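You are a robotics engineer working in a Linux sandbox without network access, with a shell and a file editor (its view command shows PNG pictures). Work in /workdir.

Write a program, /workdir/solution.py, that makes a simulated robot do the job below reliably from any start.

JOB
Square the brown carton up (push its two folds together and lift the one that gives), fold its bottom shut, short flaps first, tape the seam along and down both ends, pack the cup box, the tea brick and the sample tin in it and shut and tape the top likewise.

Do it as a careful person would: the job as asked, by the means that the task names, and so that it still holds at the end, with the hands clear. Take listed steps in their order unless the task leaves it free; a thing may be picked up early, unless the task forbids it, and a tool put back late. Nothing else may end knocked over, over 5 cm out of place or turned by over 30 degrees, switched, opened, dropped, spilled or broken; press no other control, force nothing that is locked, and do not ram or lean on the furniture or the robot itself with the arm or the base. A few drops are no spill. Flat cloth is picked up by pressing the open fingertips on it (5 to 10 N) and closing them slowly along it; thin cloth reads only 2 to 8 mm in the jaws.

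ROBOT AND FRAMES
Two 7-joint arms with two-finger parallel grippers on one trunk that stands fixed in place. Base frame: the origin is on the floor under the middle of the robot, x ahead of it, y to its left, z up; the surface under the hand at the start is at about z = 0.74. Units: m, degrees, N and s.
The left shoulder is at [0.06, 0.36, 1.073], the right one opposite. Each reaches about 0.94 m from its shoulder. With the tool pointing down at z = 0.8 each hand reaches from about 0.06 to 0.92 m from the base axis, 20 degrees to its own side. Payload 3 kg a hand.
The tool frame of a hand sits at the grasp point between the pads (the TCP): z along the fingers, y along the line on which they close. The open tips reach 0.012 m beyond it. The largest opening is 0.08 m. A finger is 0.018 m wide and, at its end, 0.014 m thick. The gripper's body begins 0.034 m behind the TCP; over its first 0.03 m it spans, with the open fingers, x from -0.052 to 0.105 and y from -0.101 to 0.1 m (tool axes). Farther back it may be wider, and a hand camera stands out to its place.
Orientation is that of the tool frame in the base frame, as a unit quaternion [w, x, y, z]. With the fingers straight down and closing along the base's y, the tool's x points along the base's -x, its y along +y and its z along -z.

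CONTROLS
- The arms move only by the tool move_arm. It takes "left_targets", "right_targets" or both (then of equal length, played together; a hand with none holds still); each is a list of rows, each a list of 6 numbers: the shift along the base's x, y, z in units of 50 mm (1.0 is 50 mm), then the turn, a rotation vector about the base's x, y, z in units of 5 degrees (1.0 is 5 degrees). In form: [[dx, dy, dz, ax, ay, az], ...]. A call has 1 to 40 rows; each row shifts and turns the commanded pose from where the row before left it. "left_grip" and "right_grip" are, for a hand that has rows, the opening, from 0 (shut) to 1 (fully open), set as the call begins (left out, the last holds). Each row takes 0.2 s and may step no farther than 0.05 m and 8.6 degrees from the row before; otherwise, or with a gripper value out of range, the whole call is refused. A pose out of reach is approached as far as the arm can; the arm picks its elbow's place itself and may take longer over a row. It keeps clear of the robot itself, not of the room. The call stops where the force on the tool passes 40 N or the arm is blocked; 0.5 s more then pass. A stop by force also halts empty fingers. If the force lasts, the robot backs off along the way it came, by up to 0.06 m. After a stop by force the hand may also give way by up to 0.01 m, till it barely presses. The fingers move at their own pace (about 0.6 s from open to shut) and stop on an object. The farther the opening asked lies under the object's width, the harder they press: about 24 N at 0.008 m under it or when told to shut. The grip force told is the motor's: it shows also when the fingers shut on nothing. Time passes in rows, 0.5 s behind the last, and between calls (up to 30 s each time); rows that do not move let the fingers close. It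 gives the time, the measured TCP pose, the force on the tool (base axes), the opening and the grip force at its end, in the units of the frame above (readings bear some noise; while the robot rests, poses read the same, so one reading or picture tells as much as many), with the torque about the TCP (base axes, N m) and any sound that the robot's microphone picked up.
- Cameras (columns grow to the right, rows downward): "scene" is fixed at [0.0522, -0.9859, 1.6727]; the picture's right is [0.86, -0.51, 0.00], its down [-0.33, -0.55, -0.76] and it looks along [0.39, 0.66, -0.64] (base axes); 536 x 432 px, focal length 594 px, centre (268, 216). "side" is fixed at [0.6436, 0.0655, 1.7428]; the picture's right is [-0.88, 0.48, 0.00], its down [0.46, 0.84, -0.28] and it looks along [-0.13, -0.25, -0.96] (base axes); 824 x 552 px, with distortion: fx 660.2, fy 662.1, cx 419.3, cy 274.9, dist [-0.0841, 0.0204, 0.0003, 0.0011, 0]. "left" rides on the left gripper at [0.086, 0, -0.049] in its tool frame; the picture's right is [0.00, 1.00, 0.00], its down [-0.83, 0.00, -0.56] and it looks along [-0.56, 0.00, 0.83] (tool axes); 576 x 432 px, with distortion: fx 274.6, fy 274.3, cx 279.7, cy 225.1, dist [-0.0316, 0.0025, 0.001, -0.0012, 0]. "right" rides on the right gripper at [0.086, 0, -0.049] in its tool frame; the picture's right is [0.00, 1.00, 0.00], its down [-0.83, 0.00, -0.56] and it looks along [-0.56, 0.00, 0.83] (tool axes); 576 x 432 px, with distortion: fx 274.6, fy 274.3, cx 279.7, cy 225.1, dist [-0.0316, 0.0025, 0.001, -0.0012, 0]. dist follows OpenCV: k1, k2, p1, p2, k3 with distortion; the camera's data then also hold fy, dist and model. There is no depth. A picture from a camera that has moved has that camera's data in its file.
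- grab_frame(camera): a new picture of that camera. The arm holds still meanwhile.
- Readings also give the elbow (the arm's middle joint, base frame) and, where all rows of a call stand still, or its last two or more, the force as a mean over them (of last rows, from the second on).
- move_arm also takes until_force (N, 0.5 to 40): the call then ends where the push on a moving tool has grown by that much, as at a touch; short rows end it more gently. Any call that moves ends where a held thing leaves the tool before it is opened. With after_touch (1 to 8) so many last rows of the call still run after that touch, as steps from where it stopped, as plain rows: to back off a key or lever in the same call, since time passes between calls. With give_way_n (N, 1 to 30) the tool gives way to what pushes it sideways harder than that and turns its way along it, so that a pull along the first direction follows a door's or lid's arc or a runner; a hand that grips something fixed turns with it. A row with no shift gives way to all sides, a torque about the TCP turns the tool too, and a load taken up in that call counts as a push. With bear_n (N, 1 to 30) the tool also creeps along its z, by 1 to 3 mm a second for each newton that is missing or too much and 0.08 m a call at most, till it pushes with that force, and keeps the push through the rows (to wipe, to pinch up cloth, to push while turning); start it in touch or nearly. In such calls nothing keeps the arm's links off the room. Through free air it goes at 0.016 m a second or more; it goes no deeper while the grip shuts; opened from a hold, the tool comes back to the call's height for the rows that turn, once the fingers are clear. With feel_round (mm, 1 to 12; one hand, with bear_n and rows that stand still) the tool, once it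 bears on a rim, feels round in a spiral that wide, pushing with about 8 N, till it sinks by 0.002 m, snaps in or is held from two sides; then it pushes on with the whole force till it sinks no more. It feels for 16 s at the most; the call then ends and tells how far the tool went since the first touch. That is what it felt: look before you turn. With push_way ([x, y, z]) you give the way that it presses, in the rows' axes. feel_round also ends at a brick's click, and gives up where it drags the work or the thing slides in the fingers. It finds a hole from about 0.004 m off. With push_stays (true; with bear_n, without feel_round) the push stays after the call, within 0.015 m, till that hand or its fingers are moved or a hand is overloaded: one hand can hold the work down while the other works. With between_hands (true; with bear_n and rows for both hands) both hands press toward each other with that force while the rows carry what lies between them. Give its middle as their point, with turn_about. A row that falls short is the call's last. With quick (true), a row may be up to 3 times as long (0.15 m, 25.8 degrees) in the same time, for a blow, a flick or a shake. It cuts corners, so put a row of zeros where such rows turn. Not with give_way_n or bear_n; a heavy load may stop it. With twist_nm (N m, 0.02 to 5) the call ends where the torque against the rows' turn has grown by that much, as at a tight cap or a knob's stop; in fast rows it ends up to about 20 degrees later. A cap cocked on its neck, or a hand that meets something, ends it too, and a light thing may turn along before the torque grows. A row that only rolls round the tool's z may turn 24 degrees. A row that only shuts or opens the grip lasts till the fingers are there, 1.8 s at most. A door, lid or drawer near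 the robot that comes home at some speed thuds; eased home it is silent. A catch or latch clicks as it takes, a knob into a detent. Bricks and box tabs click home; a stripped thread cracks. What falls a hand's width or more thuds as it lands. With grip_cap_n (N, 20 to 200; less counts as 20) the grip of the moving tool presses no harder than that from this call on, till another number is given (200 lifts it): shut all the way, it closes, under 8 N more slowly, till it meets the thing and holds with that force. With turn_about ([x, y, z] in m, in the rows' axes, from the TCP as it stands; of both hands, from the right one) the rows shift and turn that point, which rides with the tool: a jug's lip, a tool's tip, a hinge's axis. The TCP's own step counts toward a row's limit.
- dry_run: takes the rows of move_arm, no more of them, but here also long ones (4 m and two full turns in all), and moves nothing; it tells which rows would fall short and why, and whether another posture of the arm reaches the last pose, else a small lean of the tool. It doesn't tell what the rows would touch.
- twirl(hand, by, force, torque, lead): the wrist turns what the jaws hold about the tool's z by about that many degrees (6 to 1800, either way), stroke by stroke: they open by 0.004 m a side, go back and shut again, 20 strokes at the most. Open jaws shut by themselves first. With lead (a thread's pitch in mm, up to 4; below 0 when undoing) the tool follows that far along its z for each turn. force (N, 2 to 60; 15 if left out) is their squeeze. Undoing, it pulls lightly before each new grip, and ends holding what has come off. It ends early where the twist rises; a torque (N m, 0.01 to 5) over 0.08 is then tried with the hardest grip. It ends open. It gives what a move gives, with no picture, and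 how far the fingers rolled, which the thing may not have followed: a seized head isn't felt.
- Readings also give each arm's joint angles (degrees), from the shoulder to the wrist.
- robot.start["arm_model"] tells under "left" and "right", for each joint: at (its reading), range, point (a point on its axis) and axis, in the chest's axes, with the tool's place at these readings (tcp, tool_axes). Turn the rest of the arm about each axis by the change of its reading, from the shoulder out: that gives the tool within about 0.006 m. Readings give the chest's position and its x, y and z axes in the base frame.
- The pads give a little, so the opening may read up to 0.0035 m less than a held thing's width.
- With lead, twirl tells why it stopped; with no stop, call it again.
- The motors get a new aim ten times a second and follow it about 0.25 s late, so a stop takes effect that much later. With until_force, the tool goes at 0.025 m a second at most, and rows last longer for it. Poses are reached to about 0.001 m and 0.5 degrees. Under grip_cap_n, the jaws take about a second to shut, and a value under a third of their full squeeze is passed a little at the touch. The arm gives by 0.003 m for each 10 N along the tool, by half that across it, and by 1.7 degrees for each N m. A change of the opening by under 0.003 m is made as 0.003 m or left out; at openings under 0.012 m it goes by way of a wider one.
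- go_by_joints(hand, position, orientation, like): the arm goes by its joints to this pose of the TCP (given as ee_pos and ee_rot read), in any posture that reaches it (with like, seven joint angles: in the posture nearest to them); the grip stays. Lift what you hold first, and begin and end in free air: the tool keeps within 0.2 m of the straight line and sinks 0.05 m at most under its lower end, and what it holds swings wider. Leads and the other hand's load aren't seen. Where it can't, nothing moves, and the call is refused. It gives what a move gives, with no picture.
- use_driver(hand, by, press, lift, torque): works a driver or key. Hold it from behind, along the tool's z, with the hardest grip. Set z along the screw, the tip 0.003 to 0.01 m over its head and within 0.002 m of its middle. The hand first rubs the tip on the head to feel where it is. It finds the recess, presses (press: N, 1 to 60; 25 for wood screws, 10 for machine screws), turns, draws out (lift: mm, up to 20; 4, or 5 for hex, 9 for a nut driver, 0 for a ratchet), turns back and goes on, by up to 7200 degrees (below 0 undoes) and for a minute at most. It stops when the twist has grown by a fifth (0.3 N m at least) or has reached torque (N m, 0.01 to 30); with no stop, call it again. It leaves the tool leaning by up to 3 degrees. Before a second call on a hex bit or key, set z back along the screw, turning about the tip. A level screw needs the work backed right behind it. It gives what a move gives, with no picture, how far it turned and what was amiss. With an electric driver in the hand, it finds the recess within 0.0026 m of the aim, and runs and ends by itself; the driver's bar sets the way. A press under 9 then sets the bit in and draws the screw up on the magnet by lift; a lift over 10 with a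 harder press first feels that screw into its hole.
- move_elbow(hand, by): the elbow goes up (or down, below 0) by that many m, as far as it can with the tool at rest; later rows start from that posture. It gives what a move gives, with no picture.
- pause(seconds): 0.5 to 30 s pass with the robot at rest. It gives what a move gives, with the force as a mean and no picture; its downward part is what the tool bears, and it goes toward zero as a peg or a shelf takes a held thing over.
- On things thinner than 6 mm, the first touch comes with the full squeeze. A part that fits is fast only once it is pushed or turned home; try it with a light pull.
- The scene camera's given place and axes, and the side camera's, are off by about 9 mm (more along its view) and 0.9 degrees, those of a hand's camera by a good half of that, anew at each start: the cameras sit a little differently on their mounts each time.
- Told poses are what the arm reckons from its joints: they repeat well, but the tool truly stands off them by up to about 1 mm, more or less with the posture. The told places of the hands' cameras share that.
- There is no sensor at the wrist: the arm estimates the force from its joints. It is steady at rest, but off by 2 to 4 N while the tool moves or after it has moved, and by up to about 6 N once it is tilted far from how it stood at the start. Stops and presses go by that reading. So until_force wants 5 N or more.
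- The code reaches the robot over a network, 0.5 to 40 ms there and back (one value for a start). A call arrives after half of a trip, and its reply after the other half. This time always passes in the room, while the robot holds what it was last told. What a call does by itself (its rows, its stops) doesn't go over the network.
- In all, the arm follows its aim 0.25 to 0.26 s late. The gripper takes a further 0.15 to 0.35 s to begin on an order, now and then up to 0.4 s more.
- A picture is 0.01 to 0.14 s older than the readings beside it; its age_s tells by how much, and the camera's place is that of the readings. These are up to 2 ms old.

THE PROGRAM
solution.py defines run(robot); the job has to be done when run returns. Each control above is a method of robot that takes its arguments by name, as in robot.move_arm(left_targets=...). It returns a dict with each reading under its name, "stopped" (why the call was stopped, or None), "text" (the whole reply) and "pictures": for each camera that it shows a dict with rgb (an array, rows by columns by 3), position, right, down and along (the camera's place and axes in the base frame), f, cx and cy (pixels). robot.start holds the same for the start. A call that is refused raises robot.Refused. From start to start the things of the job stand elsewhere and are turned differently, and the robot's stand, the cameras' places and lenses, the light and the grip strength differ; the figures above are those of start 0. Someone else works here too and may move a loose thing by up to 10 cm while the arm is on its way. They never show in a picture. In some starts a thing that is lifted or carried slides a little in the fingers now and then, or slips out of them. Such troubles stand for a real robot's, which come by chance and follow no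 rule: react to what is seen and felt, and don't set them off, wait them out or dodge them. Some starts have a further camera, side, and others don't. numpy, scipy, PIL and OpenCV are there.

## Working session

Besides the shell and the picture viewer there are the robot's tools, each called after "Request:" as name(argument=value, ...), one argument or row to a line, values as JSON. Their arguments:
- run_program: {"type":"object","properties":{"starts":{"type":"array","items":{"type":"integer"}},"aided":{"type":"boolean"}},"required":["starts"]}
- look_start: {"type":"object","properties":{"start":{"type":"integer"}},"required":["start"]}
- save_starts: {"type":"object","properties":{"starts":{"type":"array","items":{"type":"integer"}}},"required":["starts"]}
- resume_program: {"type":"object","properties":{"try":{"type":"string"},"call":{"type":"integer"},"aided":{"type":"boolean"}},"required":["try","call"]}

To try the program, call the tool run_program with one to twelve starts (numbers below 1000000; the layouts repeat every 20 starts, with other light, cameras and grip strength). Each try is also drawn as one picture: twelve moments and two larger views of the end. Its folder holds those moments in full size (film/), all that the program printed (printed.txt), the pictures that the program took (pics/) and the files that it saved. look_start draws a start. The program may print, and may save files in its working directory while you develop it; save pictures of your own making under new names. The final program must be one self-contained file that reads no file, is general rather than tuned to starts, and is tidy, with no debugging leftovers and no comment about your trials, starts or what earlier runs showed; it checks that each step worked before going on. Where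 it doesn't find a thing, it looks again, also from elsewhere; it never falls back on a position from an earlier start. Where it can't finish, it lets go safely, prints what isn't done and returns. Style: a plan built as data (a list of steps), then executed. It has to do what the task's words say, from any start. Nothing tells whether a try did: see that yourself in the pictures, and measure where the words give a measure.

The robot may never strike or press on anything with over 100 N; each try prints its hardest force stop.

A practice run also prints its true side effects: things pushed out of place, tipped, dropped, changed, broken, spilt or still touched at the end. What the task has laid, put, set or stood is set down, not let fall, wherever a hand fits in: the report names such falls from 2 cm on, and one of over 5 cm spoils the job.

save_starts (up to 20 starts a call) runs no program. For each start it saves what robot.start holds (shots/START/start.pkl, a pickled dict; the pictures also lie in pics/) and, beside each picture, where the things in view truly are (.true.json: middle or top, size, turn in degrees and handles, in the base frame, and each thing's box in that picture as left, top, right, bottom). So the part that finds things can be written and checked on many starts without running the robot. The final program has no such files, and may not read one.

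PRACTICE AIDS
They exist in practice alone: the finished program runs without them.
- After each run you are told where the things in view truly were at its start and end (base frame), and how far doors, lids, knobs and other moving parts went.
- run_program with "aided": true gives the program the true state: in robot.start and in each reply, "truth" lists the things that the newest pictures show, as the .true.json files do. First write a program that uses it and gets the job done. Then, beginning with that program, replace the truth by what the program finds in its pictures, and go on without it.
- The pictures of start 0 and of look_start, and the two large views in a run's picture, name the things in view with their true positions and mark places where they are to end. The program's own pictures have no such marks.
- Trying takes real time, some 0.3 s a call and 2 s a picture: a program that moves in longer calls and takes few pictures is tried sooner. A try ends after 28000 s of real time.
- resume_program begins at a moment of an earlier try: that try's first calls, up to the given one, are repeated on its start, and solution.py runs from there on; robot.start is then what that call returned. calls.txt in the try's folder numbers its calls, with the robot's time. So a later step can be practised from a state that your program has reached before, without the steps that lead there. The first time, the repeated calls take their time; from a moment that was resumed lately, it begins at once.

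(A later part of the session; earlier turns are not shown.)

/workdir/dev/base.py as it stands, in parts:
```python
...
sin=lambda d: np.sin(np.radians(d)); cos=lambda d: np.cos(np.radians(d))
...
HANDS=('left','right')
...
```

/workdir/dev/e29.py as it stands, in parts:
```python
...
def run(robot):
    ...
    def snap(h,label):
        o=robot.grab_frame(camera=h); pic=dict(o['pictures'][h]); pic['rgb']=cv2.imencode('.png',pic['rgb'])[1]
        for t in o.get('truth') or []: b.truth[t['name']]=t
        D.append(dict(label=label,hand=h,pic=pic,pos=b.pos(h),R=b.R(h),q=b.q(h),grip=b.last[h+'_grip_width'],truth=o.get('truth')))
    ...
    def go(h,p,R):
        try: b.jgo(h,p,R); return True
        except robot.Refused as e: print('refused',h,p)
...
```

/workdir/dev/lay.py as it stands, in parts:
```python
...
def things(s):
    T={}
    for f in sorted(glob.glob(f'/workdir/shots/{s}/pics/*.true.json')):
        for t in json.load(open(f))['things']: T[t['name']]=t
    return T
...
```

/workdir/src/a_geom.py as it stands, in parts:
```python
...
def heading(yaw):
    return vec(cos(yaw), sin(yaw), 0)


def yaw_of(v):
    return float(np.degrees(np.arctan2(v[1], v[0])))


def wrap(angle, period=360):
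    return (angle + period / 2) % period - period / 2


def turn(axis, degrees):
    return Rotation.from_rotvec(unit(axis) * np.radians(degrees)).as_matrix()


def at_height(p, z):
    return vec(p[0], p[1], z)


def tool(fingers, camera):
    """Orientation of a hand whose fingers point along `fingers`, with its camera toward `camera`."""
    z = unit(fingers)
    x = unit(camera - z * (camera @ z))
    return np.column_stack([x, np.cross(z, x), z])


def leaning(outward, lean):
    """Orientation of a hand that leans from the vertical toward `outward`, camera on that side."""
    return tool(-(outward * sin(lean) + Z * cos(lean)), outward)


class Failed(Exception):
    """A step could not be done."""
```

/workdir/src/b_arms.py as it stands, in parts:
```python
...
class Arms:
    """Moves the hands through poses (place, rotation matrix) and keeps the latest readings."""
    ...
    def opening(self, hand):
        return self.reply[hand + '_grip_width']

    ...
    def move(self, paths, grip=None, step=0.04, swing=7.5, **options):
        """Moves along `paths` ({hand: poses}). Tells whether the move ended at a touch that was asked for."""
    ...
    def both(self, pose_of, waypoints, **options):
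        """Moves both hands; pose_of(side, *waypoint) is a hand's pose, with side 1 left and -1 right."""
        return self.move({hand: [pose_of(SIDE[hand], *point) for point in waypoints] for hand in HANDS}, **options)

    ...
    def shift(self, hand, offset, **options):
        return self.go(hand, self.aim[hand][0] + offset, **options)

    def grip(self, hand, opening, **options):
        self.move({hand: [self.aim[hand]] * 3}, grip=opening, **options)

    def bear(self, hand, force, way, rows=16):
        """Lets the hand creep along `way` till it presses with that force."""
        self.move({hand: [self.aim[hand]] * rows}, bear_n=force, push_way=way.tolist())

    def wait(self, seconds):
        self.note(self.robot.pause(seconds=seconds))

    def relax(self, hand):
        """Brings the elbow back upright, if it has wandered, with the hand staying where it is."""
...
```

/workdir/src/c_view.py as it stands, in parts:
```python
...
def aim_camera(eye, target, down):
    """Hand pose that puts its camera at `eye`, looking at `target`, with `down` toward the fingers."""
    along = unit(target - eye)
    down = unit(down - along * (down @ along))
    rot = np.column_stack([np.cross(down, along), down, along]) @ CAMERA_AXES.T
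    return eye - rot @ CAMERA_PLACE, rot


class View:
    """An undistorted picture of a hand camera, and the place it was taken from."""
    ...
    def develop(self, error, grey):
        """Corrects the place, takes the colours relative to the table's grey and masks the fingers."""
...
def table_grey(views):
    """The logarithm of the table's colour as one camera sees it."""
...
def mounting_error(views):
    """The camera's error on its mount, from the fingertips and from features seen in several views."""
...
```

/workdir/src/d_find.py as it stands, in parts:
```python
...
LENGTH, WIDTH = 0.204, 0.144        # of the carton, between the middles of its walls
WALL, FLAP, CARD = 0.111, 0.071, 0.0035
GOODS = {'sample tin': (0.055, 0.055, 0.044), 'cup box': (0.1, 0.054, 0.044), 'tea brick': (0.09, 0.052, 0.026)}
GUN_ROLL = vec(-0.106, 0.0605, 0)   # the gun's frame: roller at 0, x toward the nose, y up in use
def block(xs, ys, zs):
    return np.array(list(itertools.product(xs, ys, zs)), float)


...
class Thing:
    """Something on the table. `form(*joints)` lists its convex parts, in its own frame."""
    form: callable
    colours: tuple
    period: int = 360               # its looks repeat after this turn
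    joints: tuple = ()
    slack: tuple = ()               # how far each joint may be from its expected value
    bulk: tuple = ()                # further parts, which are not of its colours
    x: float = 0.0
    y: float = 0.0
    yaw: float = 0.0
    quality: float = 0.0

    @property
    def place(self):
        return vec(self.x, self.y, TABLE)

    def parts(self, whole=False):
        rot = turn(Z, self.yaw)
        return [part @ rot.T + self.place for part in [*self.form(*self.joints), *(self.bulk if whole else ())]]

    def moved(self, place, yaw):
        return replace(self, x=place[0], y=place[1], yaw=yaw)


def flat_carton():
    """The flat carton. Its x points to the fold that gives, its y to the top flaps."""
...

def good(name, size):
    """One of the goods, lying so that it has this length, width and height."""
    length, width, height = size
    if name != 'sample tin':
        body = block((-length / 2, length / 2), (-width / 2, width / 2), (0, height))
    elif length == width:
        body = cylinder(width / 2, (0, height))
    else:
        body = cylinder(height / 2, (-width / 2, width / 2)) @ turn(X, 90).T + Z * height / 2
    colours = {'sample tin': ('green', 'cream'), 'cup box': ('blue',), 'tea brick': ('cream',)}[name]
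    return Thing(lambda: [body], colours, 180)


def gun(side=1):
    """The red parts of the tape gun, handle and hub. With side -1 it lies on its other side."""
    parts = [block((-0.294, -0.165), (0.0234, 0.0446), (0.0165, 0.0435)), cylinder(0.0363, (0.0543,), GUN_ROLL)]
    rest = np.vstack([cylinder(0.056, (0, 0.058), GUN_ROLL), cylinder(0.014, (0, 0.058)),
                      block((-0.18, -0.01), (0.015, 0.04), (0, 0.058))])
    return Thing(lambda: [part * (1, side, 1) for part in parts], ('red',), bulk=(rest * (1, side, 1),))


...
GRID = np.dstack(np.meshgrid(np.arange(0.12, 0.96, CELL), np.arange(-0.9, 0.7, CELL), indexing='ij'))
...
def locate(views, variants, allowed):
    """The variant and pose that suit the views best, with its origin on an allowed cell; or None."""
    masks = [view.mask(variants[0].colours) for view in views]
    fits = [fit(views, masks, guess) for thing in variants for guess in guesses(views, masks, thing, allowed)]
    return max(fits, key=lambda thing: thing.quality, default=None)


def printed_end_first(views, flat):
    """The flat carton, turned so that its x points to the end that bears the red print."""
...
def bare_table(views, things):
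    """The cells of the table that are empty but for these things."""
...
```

```bash
cd /workdir; python3 - <<'E'
s=open('src/d_find.py').read()
s=s.replace('''def good(name, size):''','''def lying_tube(angle=87):
    """The squared carton on its front wall, open along x. `angle` is how far its side walls have risen."""
    def form(angle):
        lean = vec(0, -cos(angle), sin(angle)) * WIDTH
        front = block((-0.125, 0.125), (-LENGTH / 2 - 0.001, LENGTH / 2 + 0.001), (0,)) - lean * Y / 2
        return [np.vstack([front, front + lean + Z * CARD])]
    return Thing(form, ('card',), 360, (angle,), (15,))


def box(length, width, height, short=None, long=None):
    """The carton as a box. Its upper flaps, if given, lean inward from upright by these angles."""
    def form(shear, *angles):
        parts = [block((-length / 2, length / 2), (-width / 2, width / 2), (0, height))]
        for out, angle in zip((Y, -Y, X, -X), angles):
            along = np.cross(Z, out)
            hinge = out * (LENGTH if out[0] else WIDTH) / 2 + Z * (height - (0.004 if out[0] else 0))
            tip = hinge + FLAP * (Z * cos(angle) - out * sin(angle))
            half = along * ((WIDTH if out[0] else LENGTH) / 2 - 0.004)
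            parts.append(np.array([hinge + half, hinge - half, tip + half, tip - half]))
        return [part + np.outer(part[:, 1], X) * sin(shear) for part in parts]

    angles = (() if long is None else (long, long)) + (() if short is None else (short, short))
    return Thing(form, ('card', 'tape'), 180, (0, *angles), (3, *[20] * len(angles)))


def good(name, size):''')
open('src/d_find.py','w').write(s)
E
cat > src/f_steps.py <<'E'
# ------------------------------------------------------------------------------------- looking

OUTER = (LENGTH + CARD, WIDTH + CARD)
HIGH, LOW = 0.182, 0.113            # the long flaps' hinges: standing on the top flaps, and on the bottom

# Views of the table for the left hand, mirrored for the right: eye, target, the picture's down.
SURVEY = [((0.33, 0.42, 1.25), (0.52, 0.38, TABLE), (1, 0, 0)),
          ((0.32, 0.24, 1.20), (0.55, 0.15, TABLE), (1, 0, 0)),
          ((0.50, 0.48, 1.20), (0.55, 0.22, TABLE), (0, -1, 0)),
          ((0.64, 0.36, 1.22), (0.52, 0.25, TABLE), (-1, -1, 0))]


@dataclass
class Job:
    """The arms, and all that has been found out so far."""
    arms: Arms
    optics: dict = field(default_factory=dict)      # hand: mounting error, the table's grey
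    things: dict = field(default_factory=dict)      # name: the thing as last seen or moved
    table: Table = None
    layout: Layout = None
    gun_rest: Thing = None

    @property
    def carton(self):
        return self.things['carton']

    def picture(self, hand):
        return View(self.arms.robot.grab_frame(camera=hand)['pictures'][hand], self.arms.opening(hand))

    def look(self, hand):
        return self.picture(hand).develop(*self.optics[hand])


def near(place, radius):
    return np.linalg.norm(GRID - place[:2], axis=2) < radius


def survey_pose(side, eye, target, down):
    return aim_camera(*(vec(*v) * (1, side, 1) for v in (eye, target, down)))


def survey(job):
    """Calibrates the hand cameras, finds the five things and maps the table."""
    views = {hand: [] for hand in HANDS}
    for viewpoint in SURVEY:
        job.arms.both(survey_pose, [viewpoint], grip=0.08)
        for hand in HANDS:
            views[hand].append(job.picture(hand))
    for hand in HANDS:
        job.optics[hand] = mounting_error(views[hand]), table_grey(views[hand])
    views = [view.develop(*job.optics[hand]) for hand in HANDS for view in views[hand]]
    wanted = {'carton': [flat_carton()], 'tape gun': [gun()], **{n: [good(n, size)] for n, size in GOODS.items()}}
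    for name, variants in wanted.items():
        found = locate(views, variants, near(vec(0.5, -0.1), 0.75))
        if found is None or found.quality < 0.55:
            raise Failed(f'the {name} was not found')
        job.things[name] = found
    job.things['carton'] = printed_end_first(views, job.carton)
    job.table = Table(bare_table(views, list(job.things.values())))
    job.layout = lay_out(job.table, job.things)


def stand_by(job, nudge=0.0):
    """Puts the open hands high to the left and right of the carton, their cameras on it."""
    middle = vec(np.clip(job.carton.x, 0.4, 0.6), np.clip(job.carton.y, -0.2, 0.12), 0.83)

    def pose(side):
        return aim_camera(middle + vec(0.03 + nudge, side * 0.28, 0.39), middle, -Y * side)

    job.arms.both(pose, [()], grip=0.08)
    for hand in HANDS:
        job.arms.relax(hand)


def see_carton(job, *variants):
    """Finds the carton, in one of these shapes, around the place where it is expected."""
    for nudge in (0, -0.12, 0.08):
        stand_by(job, nudge)
        views = [job.look(hand) for hand in HANDS]
        found = locate(views, variants, near(job.carton.place, 0.16))
        if found is not None and found.quality > 0.6:
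            found.yaw = job.carton.yaw + wrap(found.yaw - job.carton.yaw, found.period)
            job.things['carton'] = found
            return views
    raise Failed('the carton is not as it should be')


def expect_carton(job, place, yaw):
    job.things['carton'] = job.carton.moved(place, yaw)


# ------------------------------------------------------------------------------------- the goods


def see_thing(job, name, hand, variants, hover):
    """Brings the hand over the thing till it is seen to lie where the hand waits for it.

    hover(thing) gives the hand's pose a little above the grip."""
    arms = job.arms
    for _ in range(5):
        last = job.things[name]
        place, rot = hover(last)
        if np.linalg.norm(arms.aim[hand][0] - place) > 0.04:
            arms.go(hand, at_height(place, max(place[2] + 0.06, min(arms.aim[hand][0][2], 1.0))), rot)
        arms.go(hand, place, rot, grip=0.08)
        found = locate([job.look(hand)], [last], near(last.place, 0.12))
        if found is None or found.quality < 0.65:
            arms.go(hand, at_height(place, 1.0))
            search(job, name, hand, variants)
            continue
        job.things[name] = found
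        if np.linalg.norm(found.place - last.place) < 0.012:
            return found
    raise Failed(f'the {name} could not be made out')


def search(job, name, hand, variants):
    """Looks for a thing from above, and then from other places, till it is found."""
    last, side = job.things[name].place, SIDE[hand]
    views = []
    for offset in ((-0.1, 0.08), (0.02, 0.2), (-0.15, 0.2), (-0.12, -0.05)):
        eye = vec(max(last[0] + offset[0], 0.32), side * np.clip(side * last[1] + offset[1], 0.2, 0.6), 1.17)
        job.arms.go(hand, *aim_camera(eye, last, X - Y * side), grip=0.08)
        views.append(job.look(hand))
        found = locate(views, variants, near(last, 0.45)) if len(views) > 1 else None
        if found is not None and found.quality > 0.6:
            job.things[name] = found
            return
    raise Failed(f'the {name} was not found')


def ways_to_lie(name):
    sizes = {(max(a, b), min(a, b), c) for a, b, c in itertools.permutations(GOODS[name])}
    return [good(name, size) for size in sorted(sizes, key=lambda size: size != GOODS[name])]


def take_good(job, name, depth, prefer=90):
    """Grips one of the goods `depth` below its top and lifts it. Returns the hand's turn against it."""
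    arms = job.arms

    def grip_pose(thing):
        height = thing.size[2]
        place = thing.place + Z * max(height + 0.012 - depth, 0.018)
        round_ = name == 'sample tin' and thing.size[0] == thing.size[1]
        yaws = range(-180, 180, 15) if round_ else [thing.yaw, thing.yaw + 180]
        yaw = min(yaws, key=lambda yaw: abs(wrap(yaw - prefer)) / 90
                  + 300 * job.table.clash(place, leaning(heading(yaw), 0), job.things, but=name))
        return place, leaning(heading(yaw), 0)

    def hover(thing):
        place, rot = grip_pose(thing)
        return at_height(place, TABLE + max(thing.size[2], 0.044) + 0.045), rot

    thing = see_thing(job, name, 'left', ways_to_lie(name), hover)
    arms.go('left', *hover(thing), grip=thing.size[1] + 0.018)
    arms.go('left', *grip_pose(thing), step=0.015)
    arms.grip('left', 0, grip_cap_n=200)
    if abs(arms.opening('left') - thing.size[1]) > 0.007:
        raise Failed(f'the {name} is not in the fingers')
    held = arms.aim['left']
    arms.shift('left', Z * 0.06, step=0.015)
    return held


def let_go(arms, hand):
    arms.grip(hand, arms.opening(hand) + 0.012)


def park_goods(job):
    """Sets aside those of the goods that lie where the carton or the hands have to go."""
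    arms = job.arms
    while job.layout.parking:
        name, (spot, yaw) = next(iter(job.layout.parking.items()))
        place, rot = take_good(job, name, 0.028)
        thing = job.things[name]
        spin = turn(Z, wrap(yaw - yaw_of(rot[:, 0]) + 90, 180) - 90) if name != 'sample tin' else np.eye(3)
        spin = turn(Z, 90 + wrap(yaw - 90, 180) - yaw_of(rot[:, 0])) if name != 'sample tin' else np.eye(3)
        target = at_height(spot, place[2])
        arms.go('left', target + Z * 0.06, spin @ rot, step=0.025)
        arms.go('left', target + Z * 0.001, step=0.015)
        let_go(arms, 'left')
        arms.go('left', at_height(target, 0.9))
        job.things[name] = thing.moved(spot, thing.yaw + yaw_of(spin[:, 0]))
        del job.layout.parking[name]


def pack(job, name, along, camera):
    """Lowers a thing into the box as far as the hand goes, `along` from the middle, and lets go."""
    arms, u = job.arms, heading(job.carton.yaw)
    take_good(job, name, 0.016 if camera == 90 else 0.012)

    def pose(along, z, camera):
        return at_height(job.carton.place + u * along, z), leaning(heading(job.carton.yaw + camera), 0)

    entry = along if camera != 0 else along + 0.018
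    askew = camera if camera != 90 else 140
    arms.go('left', at_height(arms.aim['left'][0], 0.985), step=0.025)
    arms.move({'left': [(arms.aim['left'][0], leaning(Y, 0)), pose(entry, 0.985, askew), pose(entry, 0.87, askew)]},
              step=0.025)
    arms.move({'left': [pose(along, 0.862, camera), pose(along, 0.822, camera)]}, step=0.01, swing=4)
    let_go(arms, 'left')
    arms.move({'left': [pose(along, 0.862, camera), pose(entry, 0.87, camera), pose(entry, 1.02, camera)]}, step=0.025)
    del job.things[name]


# ------------------------------------------------------------------------------------ the carton


def lay_ready(job):
    """Drags the flat carton under the fingertips to where it is squared, its folds to the left and right."""
    arms = job.arms
    for _ in range(4):
        job.things['carton'] = printed_end_first(see_carton(job, flat_carton()), job.carton)
        flat, goal = job.carton, job.layout.flat
        if np.linalg.norm(flat.place - goal.place) < 0.015 and abs(wrap(flat.yaw - goal.yaw)) < 4:
            return
        way, _ = job.table.drag_way(flat, goal, job.things)
        way = [pose for pose in way if abs(pose[2] - flat.yaw) < 130]
        flip = min((0, 180), key=lambda flip: abs(wrap((flat.yaw + way[-1][2]) / 2 + flip + 125)))

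        def pose(x, y, yaw, z):
            return vec(x, y, z) + heading(yaw) * 0.03, leaning(heading(yaw + flip), 0)

        arms.move({'right': [pose(*way[0], 0.9), pose(*way[0], TABLE + 0.033)]})
        if not arms.go('right', *pose(*way[0], TABLE + 0.012), step=0.002, until_force=6):
            raise Failed('the carton was not felt')
        pressed = arms.aim['right'][0][2] - 0.002
        arms.move({'right': [pose(*point, pressed) for point in way]}, step=0.012, swing=3)
        arms.shift('right', Z * 0.08)
        expect_carton(job, way[-1][:2], way[-1][2])
    raise Failed('the carton does not follow the hand')


# The fold that gives: angle of the side wall, slack for both hands, the pusher's lean, a drop of its grip.
RISING = [(8, 0, 0, 0), (15, 0.005, 0, 0), (25, 0.004, 0, 0.008), (35, 0.002, 10, 0),
          (45, 0.001, 25, 0), (55, 0, 35, 0), (62, 0, 40, 0), (68, 0, 40, 0)]


def square_up(job):
    """Pushes the two folds together, lifts the one that gives, and bends it past square so that it stays."""
    arms, flat = job.arms, job.carton
    u = heading(flat.yaw)

    def point(along, height):
        return flat.place + u * along + Z * height

    def pusher(lean):
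        return leaning(u, -lean)

    def tip(lean):
        return pusher(lean) @ vec(-0.009, 0, 0.004)

    blocker = leaning(-u, 6)
    arms.move({'left': [(point(-0.19, 0.2), blocker), (point(-0.186, 0.03), blocker)],
               'right': [(point(0.195, 0.2), pusher(0)), (point(0.188, 0.035), pusher(0))]}, grip=0.048)
    arms.go('left', point(-0.186, 0), step=0.002, until_force=6)
    arms.go('right', point(0.188, 0.02), step=0.005)
    if not arms.go('right', point(0.15, 0.02), step=0.003, until_force=8):
        raise Failed('the fold was not felt')
    left, right = arms.aim['left'][0] + u * 0.012, arms.aim['right'][0] - u * 0.012
    arms.move({'left': [(left, blocker)], 'right': [(right, pusher(0))]}, step=0.004)
    fold, last = right + tip(0), 2
    for angle, slack, lean, drop in RISING:
        fold = fold + 0.14 * (u * (cos(angle) - cos(last)) + Z * (sin(angle) - sin(last))) + u * slack - Z * drop
        left, last = left - u * slack, angle
        arms.move({'left': [(left, blocker)], 'right': [(fold - tip(lean), pusher(lean))]}, step=0.008, swing=5)
    right = arms.aim['right'][0] + Z * 0.003
    arms.go('left', left - u * 0.008, step=0.003)
    for k in range(1, 5):
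        arms.move({'left': [(left - u * 0.008 * (k + 1) + Z * 0.005 * k, blocker)],
                   'right': [(right - u * 0.012 * k, pusher(40))]}, step=0.004)
    arms.move({'left': [(left - u * 0.08 + Z * 0.05, blocker), (left - u * 0.2 + Z * 0.3, blocker)]})
    for _ in range(9):
        arms.shift('right', -u * 0.012, step=0.003, bear_n=15, push_way=[0, 0, -1])
    arms.shift('right', u * 0.075 + Z * 0.04, step=0.006)
    arms.shift('right', u * 0.02 + Z * 0.08)
    expect_carton(job, point(-0.09, 0), flat.yaw + 90)
    see_carton(job, *(lying_tube(angle) for angle in (87, 60, 30)))
    if abs(job.carton.joints[0] - 90) > 10:
        raise Failed('the carton has not stayed square')


def roll(job, way, half, heights, grasp, result, lean=42):
    """Clamps the carton between the hands and gives it a quarter turn, its top away from the robot or toward it.

    `half` is half its width, `heights` its middle's before and after, `grasp` the point held (ahead, up)."""
    arms, start, goal = job.arms, job.carton, job.layout.work
    wrist = turn(Y, -12 if way > 0 else 78) @ Z

    def pose(side, gap, angle=0, lift=0.0):
        share = angle / 90
        spin = turn(Z, start.yaw * (1 - share)) @ turn(Y, way * angle)
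        middle = start.place + (goal - start.place) * share
        middle[2] += heights[0] * cos(angle) + heights[1] * sin(angle) + lift
        return (middle + spin @ vec(grasp[0], side * (half + 0.014 + gap), grasp[1]),
                spin @ tool(-(Y * side * sin(lean) + wrist * cos(lean)), Y * side))

    arms.both(pose, [(0.07, 0, 0.17), (0.03, 0, 0.05), (0.02, 0)], grip=0.04)
    arms.both(pose, [(-0.004, 0)], step=0.005)
    arms.both(pose, [(-0.004, angle, 0.012) for angle in range(0, 91, 6)])
    arms.both(pose, [(-0.004, 90, -0.001)], step=0.004)
    arms.both(pose, [(0.02, 90)], step=0.01)
    arms.both(pose, [(0.05, 90, 0.16)])
    expect_carton(job, goal, -90 if half > 0.1 else 0)
    see_carton(job, result)


def flap_poses(job, out, reach, hinge):
    """Poses for hands at two opposite flaps, the left one's toward `out`, from (inward, up, lean) at the hinge."""
    def pose(side, inward, up, lean):
        return job.carton.place + out * side * (reach - inward) + Z * (hinge + up), leaning(out * side, lean)
    return pose


def fold_short_bottom(job):
    """Folds the short flaps from both sides, far past level, so that they come to rest level."""
    arms = job.arms
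    pose = flap_poses(job, -heading(job.carton.yaw), LENGTH / 2, HIGH - 0.004)
    arms.both(pose, [(-0.04, 0.13, 55), (-0.03, 0.055, 55)], grip=0.032)
    arms.both(pose, [(-0.01, 0.055, 55), (0.005, 0.052, 55), (0.018, 0.042, 55), (0.022, 0.03, 55),
                     (0.02, 0.018, 50)], step=0.008)
    arms.both(pose, [(0.016, 0.006, 42), (0.009, -0.004, 29)], step=0.004)
    arms.wait(12)
    arms.both(pose, [(0.01, 0.04, 40), (-0.03, 0.15, 30)])
    see_carton(job, box(*OUTER, HIGH, long=0))


def swing_round(job):
    """Takes the box by its near long flap and slides it round, so that its seam points away from the robot."""
    arms, start, goal = job.arms, job.carton, job.layout.work

    def pose(share, lift):
        yaw = start.yaw * (1 - share)
        flap = start.place + (goal - start.place) * share + heading(yaw - 90) * WIDTH / 2
        return flap + Z * (HIGH + 0.053 + lift), leaning(heading(yaw), 0)

    arms.move({'right': [pose(0, 0.08), pose(0, 0)]}, grip=0.032)
    arms.grip('right', 0)
    if not 0.001 < arms.opening('right') < 0.008:
        raise Failed('the flap is not in the fingers')
    arms.move({'right': [pose(share, 0.002) for share in np.linspace(0, 1, 13)] + [pose(1, 0)]})
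    arms.grip('right', 0.032)
    arms.go('right', *pose(1, 0.08))
    expect_carton(job, goal, 0)
    see_carton(job, box(*OUTER, HIGH, long=0))


def fold_long(job, hinge, start):
    """Folds both long flaps down from the angle `start` at which they stand, and holds them a while."""
    arms = job.arms
    pose = flap_poses(job, heading(job.carton.yaw + 90), WIDTH / 2, hinge)

    def behind(angle):
        radius = 0.045 - 0.003 * max(angle, 0) / 90
        return (radius * sin(angle) - 0.017 * cos(angle), radius * cos(angle) + 0.017 * sin(angle),
                np.interp(angle, (-45, 15), (62, 45)))

    if start < 0:
        arms.both(pose, [(-0.12, 0.16, 55), (-0.095, 0.014, 62)], grip=0.032)
    else:
        arms.both(pose, [(-0.05, 0.12, 45), (-0.03, 0.05, 45)], grip=0.032)
    arms.both(pose, [behind(angle) for angle in range(start, 31, 15)], step=0.008)
    arms.both(pose, [behind(angle) for angle in (45, 60, 75, 85, 90)], step=0.008)
    arms.wait(12)
    arms.both(pose, [(0.02, 0.07, 45)], step=0.01)
    arms.both(pose, [(-0.05, 0.16, 35)])
    see_carton(job, box(*OUTER, hinge, long=45))


def twist(job, spot, yaw, result, height):
    """Clamps the box by its long walls and sets it at one of the layout's spots, turned to `yaw`."""
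    arms, start, goal = job.arms, job.carton, getattr(job.layout, spot)

    def pose(side, gap, share=0.0, lift=0.0):
        out = heading(start.yaw + (yaw - start.yaw) * share + 90 * side)
        middle = start.place + (goal - start.place) * share + Z * (height - 0.03 + lift)
        return middle + out * (OUTER[1] / 2 + 0.013 + gap), leaning(out, 22)

    arms.both(pose, [(0.05, 0, 0.17), (0.025, 0, 0.06), (0.02, 0)], grip=0.056)
    arms.both(pose, [(-0.004, 0)], step=0.005)
    arms.both(pose, [(-0.004, share, 0.004) for share in np.linspace(0, 1, 8)] + [(-0.004, 1)], step=0.02)
    arms.both(pose, [(0.02, 1)], step=0.01)
    arms.both(pose, [(0.04, 1, 0.17)])
    expect_carton(job, goal, yaw)
    see_carton(job, result)


def splay(job):
    """Bends the long top flaps outward, to make room for the hand."""
    arms = job.arms
    pose = flap_poses(job, heading(job.carton.yaw + 90), WIDTH / 2, LOW)
    arms.both(pose, [(-0.03, 0.18, 25), (0.026, 0.11, 25)], grip=0.032)
    arms.both(pose, [(0.026, 0.053, 25)], step=0.02)
    arms.both(pose, [(-0.02, 0.053, 25), (-0.04, 0.042, 25), (-0.05, 0.025, 25), (-0.05, 0.008, 25)], step=0.01)
    arms.wait(6)
    arms.both(pose, [(-0.05, 0.09, 25), (-0.08, 0.18, 25)])
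    see_carton(job, box(*OUTER, LOW, short=0, long=-55))


def fold_short_top(job):
    """Folds the short flaps with one hand at the far end and one at the near end, far past level."""
    arms = job.arms
    see_carton(job, box(*OUTER, LOW, short=0, long=-55))
    out = heading(job.carton.yaw) * (1 if job.carton.y > 0 else -1)
    pose = flap_poses(job, out, LENGTH / 2, LOW - 0.004)

    def aside(side, up):
        place, rot = pose(side, -0.04, up, 12)
        return place + Y * side * 0.17, rot

    arms.both(aside, [(0.25,)], grip=0.032)
    arms.both(pose, [(-0.03, 0.17, 12), (-0.028, 0.056, 12)])
    arms.both(pose, [(0, 0.056, 12), (0.018, 0.052, 12), (0.03, 0.038, 12), (0.034, 0.016, 12)], step=0.008)
    arms.both(pose, [(0.03, 0, 12), (0.026, -0.011, 12), (0.024, -0.014, 12)], step=0.004)
    arms.wait(12)
    arms.both(pose, [(0.025, 0.04, 12), (-0.02, 0.17, 12)])
    arms.both(aside, [(0.25,)])
    see_carton(job, box(*OUTER, LOW, long=-55))


# -------------------------------------------------------------------------------------- taping

GUN_GRIP = vec(-0.187, 0.034, 0)
HAND_ON_GUN = turn(Y, 15) @ leaning(-X, 0)


def hand_for_gun(roller, rot):
    return roller + rot @ GUN_GRIP, rot @ HAND_ON_GUN


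def take_gun(job):
    arms = job.arms

    def pose(thing, lift=0.06):
        return hand_for_gun(thing.place + Z * (0.029 + lift), turn(Z, thing.yaw))

    thing = see_thing(job, 'tape gun', 'right', [gun()], pose)
    job.gun_rest = job.gun_rest or thing
    arms.go('right', *pose(thing), grip=0.048)
    arms.go('right', *pose(thing, 0), step=0.02)
    arms.grip('right', 0, grip_cap_n=200)
    arms.wait(0.5)
    if not 0.017 < arms.opening('right') < 0.026:
        raise Failed('the tape gun is not in the fingers')
    arms.go('right', *pose(thing, 0.06), step=0.015)
    arms.go('right', *pose(thing, 0.16), step=0.025)


def put_gun_back(job):
    arms, rest = job.arms, job.gun_rest

    def pose(lift):
        return hand_for_gun(rest.place + Z * (0.029 + lift), turn(Z, rest.yaw))

    arms.move({'right': [pose(0.18), pose(0.02)]}, step=0.03)
    arms.go('right', *pose(-0.012), step=0.002, until_force=5)
    arms.grip('right', 0.048)
    arms.go('right', *pose(0.2))
    job.things['tape gun'] = rest


def tape(job, height):
    """Rolls tape up the far end, along the seam and down the near end, while the left hand holds the flaps down."""
    arms, yaw = job.arms, job.carton.yaw
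    u, w = heading(yaw), heading(yaw + 90)

    def point(along, up, across=0.0):
        return job.carton.place + u * along + w * across + Z * (height + 0.002 + up)

    def gun_at(along, up, pitch, across=0.0):
        return hand_for_gun(point(along, up, across), turn(Z, yaw) @ turn(Y, pitch) @ turn(X, 90))

    def roller(pose):
        offset = pose[0] - pose[1] @ HAND_ON_GUN.T @ GUN_GRIP - point(0, 0)
        return offset @ u, offset[2]

    def steer(*waypoints, step=0.006, **options):
        arms.move({'right': [gun_at(*waypoint) for waypoint in waypoints]}, step=step, **options)

    def hold_flaps(along, up, opening):
        arms.move({'left': [(point(along, 0.16), leaning(u, 0)), (point(along, 0.075), leaning(u, 0))]}, grip=0.076)
        arms.go('left', point(along, 0.035), step=0.01)
        arms.go('left', point(along, up), step=0.006, grip=opening)

    take_gun(job)
    steer((0.1, 0.12, 40, -0.22), step=0.04)
    hold_flaps(-0.065, 0.007, 0.048)
    steer((0.14, 0.08, 90), (0.14, 0.05, 118), (0.127, -0.05, 118), step=0.03)
    steer((0.119, -0.06, 118))
    arms.bear('right', 8, -u)
    along, up = roller(arms.aim['right'])
    steer((along, up + 0.057, 118), bear_n=8, push_way=(-u).tolist())
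    along, _ = roller(arms.aim['right'])
    steer((along, 0.01, 115), (along - 0.002, 0.02, 105), (0.1, 0.02, 90))
    arms.bear('right', 6, -Z, 18)
    slid = roller(arms.pose('right'))[1] - 0.0112

    def on_top(along, pitch):
        give = 0.0045 * (0.15 + 1.04 * cos(pitch) ** 2)
        return along - slid * cos(pitch), 0.011 + slid * sin(pitch) - give, pitch

    steer(on_top(0.083, 90))
    arms.move({'left': [(point(-0.065, 0.06), leaning(u, 0)), (point(-0.03, 0.15, 0.2), leaning(u, 0)),
                        (point(0.07, 0.17, 0.2), leaning(u, 0))]})
    steer(*(on_top(*stop) for stop in ((0.068, 77), (0.053, 65), (0.035, 53), (0.015, 42), (-0.025, 35),
                                       (-0.065, 28), (-0.098, 22))))
    arms.go('left', point(0.07, 0.06), grip=0.068)
    arms.go('left', point(0.07, 0.003), step=0.01)
    steer(on_top(-0.112, 20), (-0.12 - slid, 0.002, 20), (-0.12 - slid, -0.004, 20))
    arms.bear('right', 6, u, 14)
    along, _ = roller(arms.aim['right'])
    steer((along, -0.06 + slid * sin(20), 20), bear_n=6, push_way=u.tolist())
    along, up = roller(arms.pose('right'))
    steer((along - 0.004, up - 0.01, 25), (along - 0.006, up - 0.02, 35), (along - 0.012, up - 0.02, 42),
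          (-0.15, -0.078, 42))
    steer((-0.15, 0.05, 45), step=0.04)
    arms.move({'right': [gun_at(-0.1, 0.12, 40, -0.25)]})
    arms.go('left', point(0.07, 0.17))
    put_gun_back(job)
    see_carton(job, box(*OUTER, height + 0.002))


E
cat > src/g_main.py <<'E'
# ------------------------------------------------------------------------------------- the plan


@dataclass
class Step:
    text: str
    action: callable
    details: dict = field(default_factory=dict)
    tries: int = 1


PLAN = [
    Step('survey the table', survey),
    Step('make room for the carton', park_goods, tries=6),
    Step('lay the flat carton ready', lay_ready),
    Step('square the carton up', square_up),
    Step('stand it bottom up', roll, dict(way=1, half=OUTER[0] / 2, heights=(0.0735, 0.1255), grasp=(-0.015, 0.04),
                                          lean=45, result=box(*OUTER, HIGH, short=0, long=0))),
    Step('fold the short bottom flaps', fold_short_bottom),
    Step('turn its seam away from the robot', swing_round),
    Step('fold the long bottom flaps', fold_long, dict(hinge=HIGH, start=0)),
    Step('set it for taping', twist, dict(spot='taping', yaw=30, height=HIGH, result=box(*OUTER, HIGH, long=50))),
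    Step('tape the bottom', tape, dict(height=HIGH), tries=4),
    Step('set it straight', twist, dict(spot='work', yaw=0, height=HIGH, result=box(*OUTER, HIGH + 0.002))),
    Step('roll it onto its end', roll, dict(way=-1, half=OUTER[1] / 2, heights=(0.092, 0.104), grasp=(-0.005, 0.048),
                                            result=box(HIGH + 0.002, OUTER[1], OUTER[0]))),
    Step('roll it upright', roll, dict(way=-1, half=OUTER[1] / 2, heights=(0.104, 0.092), grasp=(-0.012, 0.035),
                                       result=box(*OUTER, LOW, short=0, long=0))),
    Step('open its top', splay),
    Step('pack the cup box', pack, dict(name='cup box', along=0.038, camera=180), tries=4),
    Step('pack the sample tin', pack, dict(name='sample tin', along=-0.046, camera=0), tries=4),
    Step('pack the tea brick', pack, dict(name='tea brick', along=0.0, camera=90), tries=4),
    Step('fold the short top flaps', fold_short_top),
    Step('fold the long top flaps', fold_long, dict(hinge=LOW, start=-60)),
    Step('set it for taping', twist, dict(spot='taping', yaw=30, height=LOW, result=box(*OUTER, LOW, long=40))),
    Step('tape the top', tape, dict(height=LOW), tries=4),
]


def withdraw(job):
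    """Opens the hands and lifts them clear."""
    arms = job.arms
    for hand in HANDS:
        try:
            arms.grip(hand, 0.08)
            arms.go(hand, at_height(arms.aim[hand][0], max(arms.aim[hand][0][2], 1.05)))
        except Failed:
            pass


def run(robot):
    job = Job(Arms(robot))
    for index, step in enumerate(PLAN):
        for _ in range(step.tries):
            try:
                step.action(job, **step.details)
                break
            except Failed as trouble:
                print(f'{step.text}: {trouble}')
                withdraw(job)
        else:
            print('Not done:', '; '.join(left.text for left in PLAN[index:]))
            return
    print('All steps are done.')
E
python3 - <<'E'
s=open('/workdir/src/d_find.py').read()
s=s.replace("    return Thing(lambda: [body], colours, 180)","    return Thing(lambda: [body], colours, 180, size=size)")
s=s.replace("    x: float = 0.0\n    y: float","    size: tuple = ()\n    x: float = 0.0\n    y: float")
open('/workdir/src/d_find.py','w').write(s)
E
cat dev/kin.py | head -30
```

```text
import numpy as np, pickle
from scipy.spatial.transform import Rotation as Rot
_s=pickle.load(open('/workdir/shots/15/start.pkl','rb'))
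class Arm:
    def __init__(s,m,chest=np.array([0,0,1.073])):
        s.at=np.radians(m['at']); s.lim=np.radians(m['range']); s.pt=np.array(m['point'])+chest
        s.ax=np.array(m['axis']); s.ax/=np.linalg.norm(s.ax,axis=1)[:,None]
        s.tcp=np.array(m['tcp'])+chest; s.R0=Rot.from_matrix(np.array(m['tool_axes']).T).as_matrix()
        s.K=[np.array([[0,-a[2],a[1]],[a[2],0,-a[0]],[-a[1],a[0],0]]) for a in s.ax]
    def fk(s,q):
        R=np.eye(3); t=np.zeros(3); P=np.zeros((7,3)); W=np.zeros((7,3))
        for i in range(7):
            P[i]=R@s.pt[i]+t; W[i]=R@s.ax[i]; d=q[i]-s.at[i]; K=s.K[i]
            Ri=np.eye(3)+np.sin(d)*K+(1-np.cos(d))*K@K
            t=t+R@(s.pt[i]-Ri@s.pt[i]); R=R@Ri
        return R@s.tcp+t,R@s.R0,P,W
    def ik(s,p,R,q,it=60,centre=0.3):
        q=q.copy(); mid=s.lim.mean(1); half=(s.lim[:,1]-s.lim[:,0])/2
        for k in range(it):
            pp,RR,P,W=s.fk(q)
            e=np.r_[p-pp,0.3*Rot.from_matrix(R@RR.T).as_rotvec()]
            J=np.vstack([np.cross(W,pp-P).T,0.3*W.T])
            Ji=J.T@np.linalg.inv(J@J.T+1e-4*np.eye(6)); x=(q-mid)/half
            n=(np.eye(7)-Ji@J)@(-centre*x**3*0.3) if k<it-8 else 0
            dq=Ji@e+n; m=np.abs(dq).max()
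            if m>0.3: dq*=0.3/m
            q=np.clip(q+dq,s.lim[:,0],s.lim[:,1])
            if m<1e-4: break
        return q,np.linalg.norm(e)
    def margin(s,q): return np.degrees(np.minimum(q-s.lim[:,0],s.lim[:,1]-q))
```

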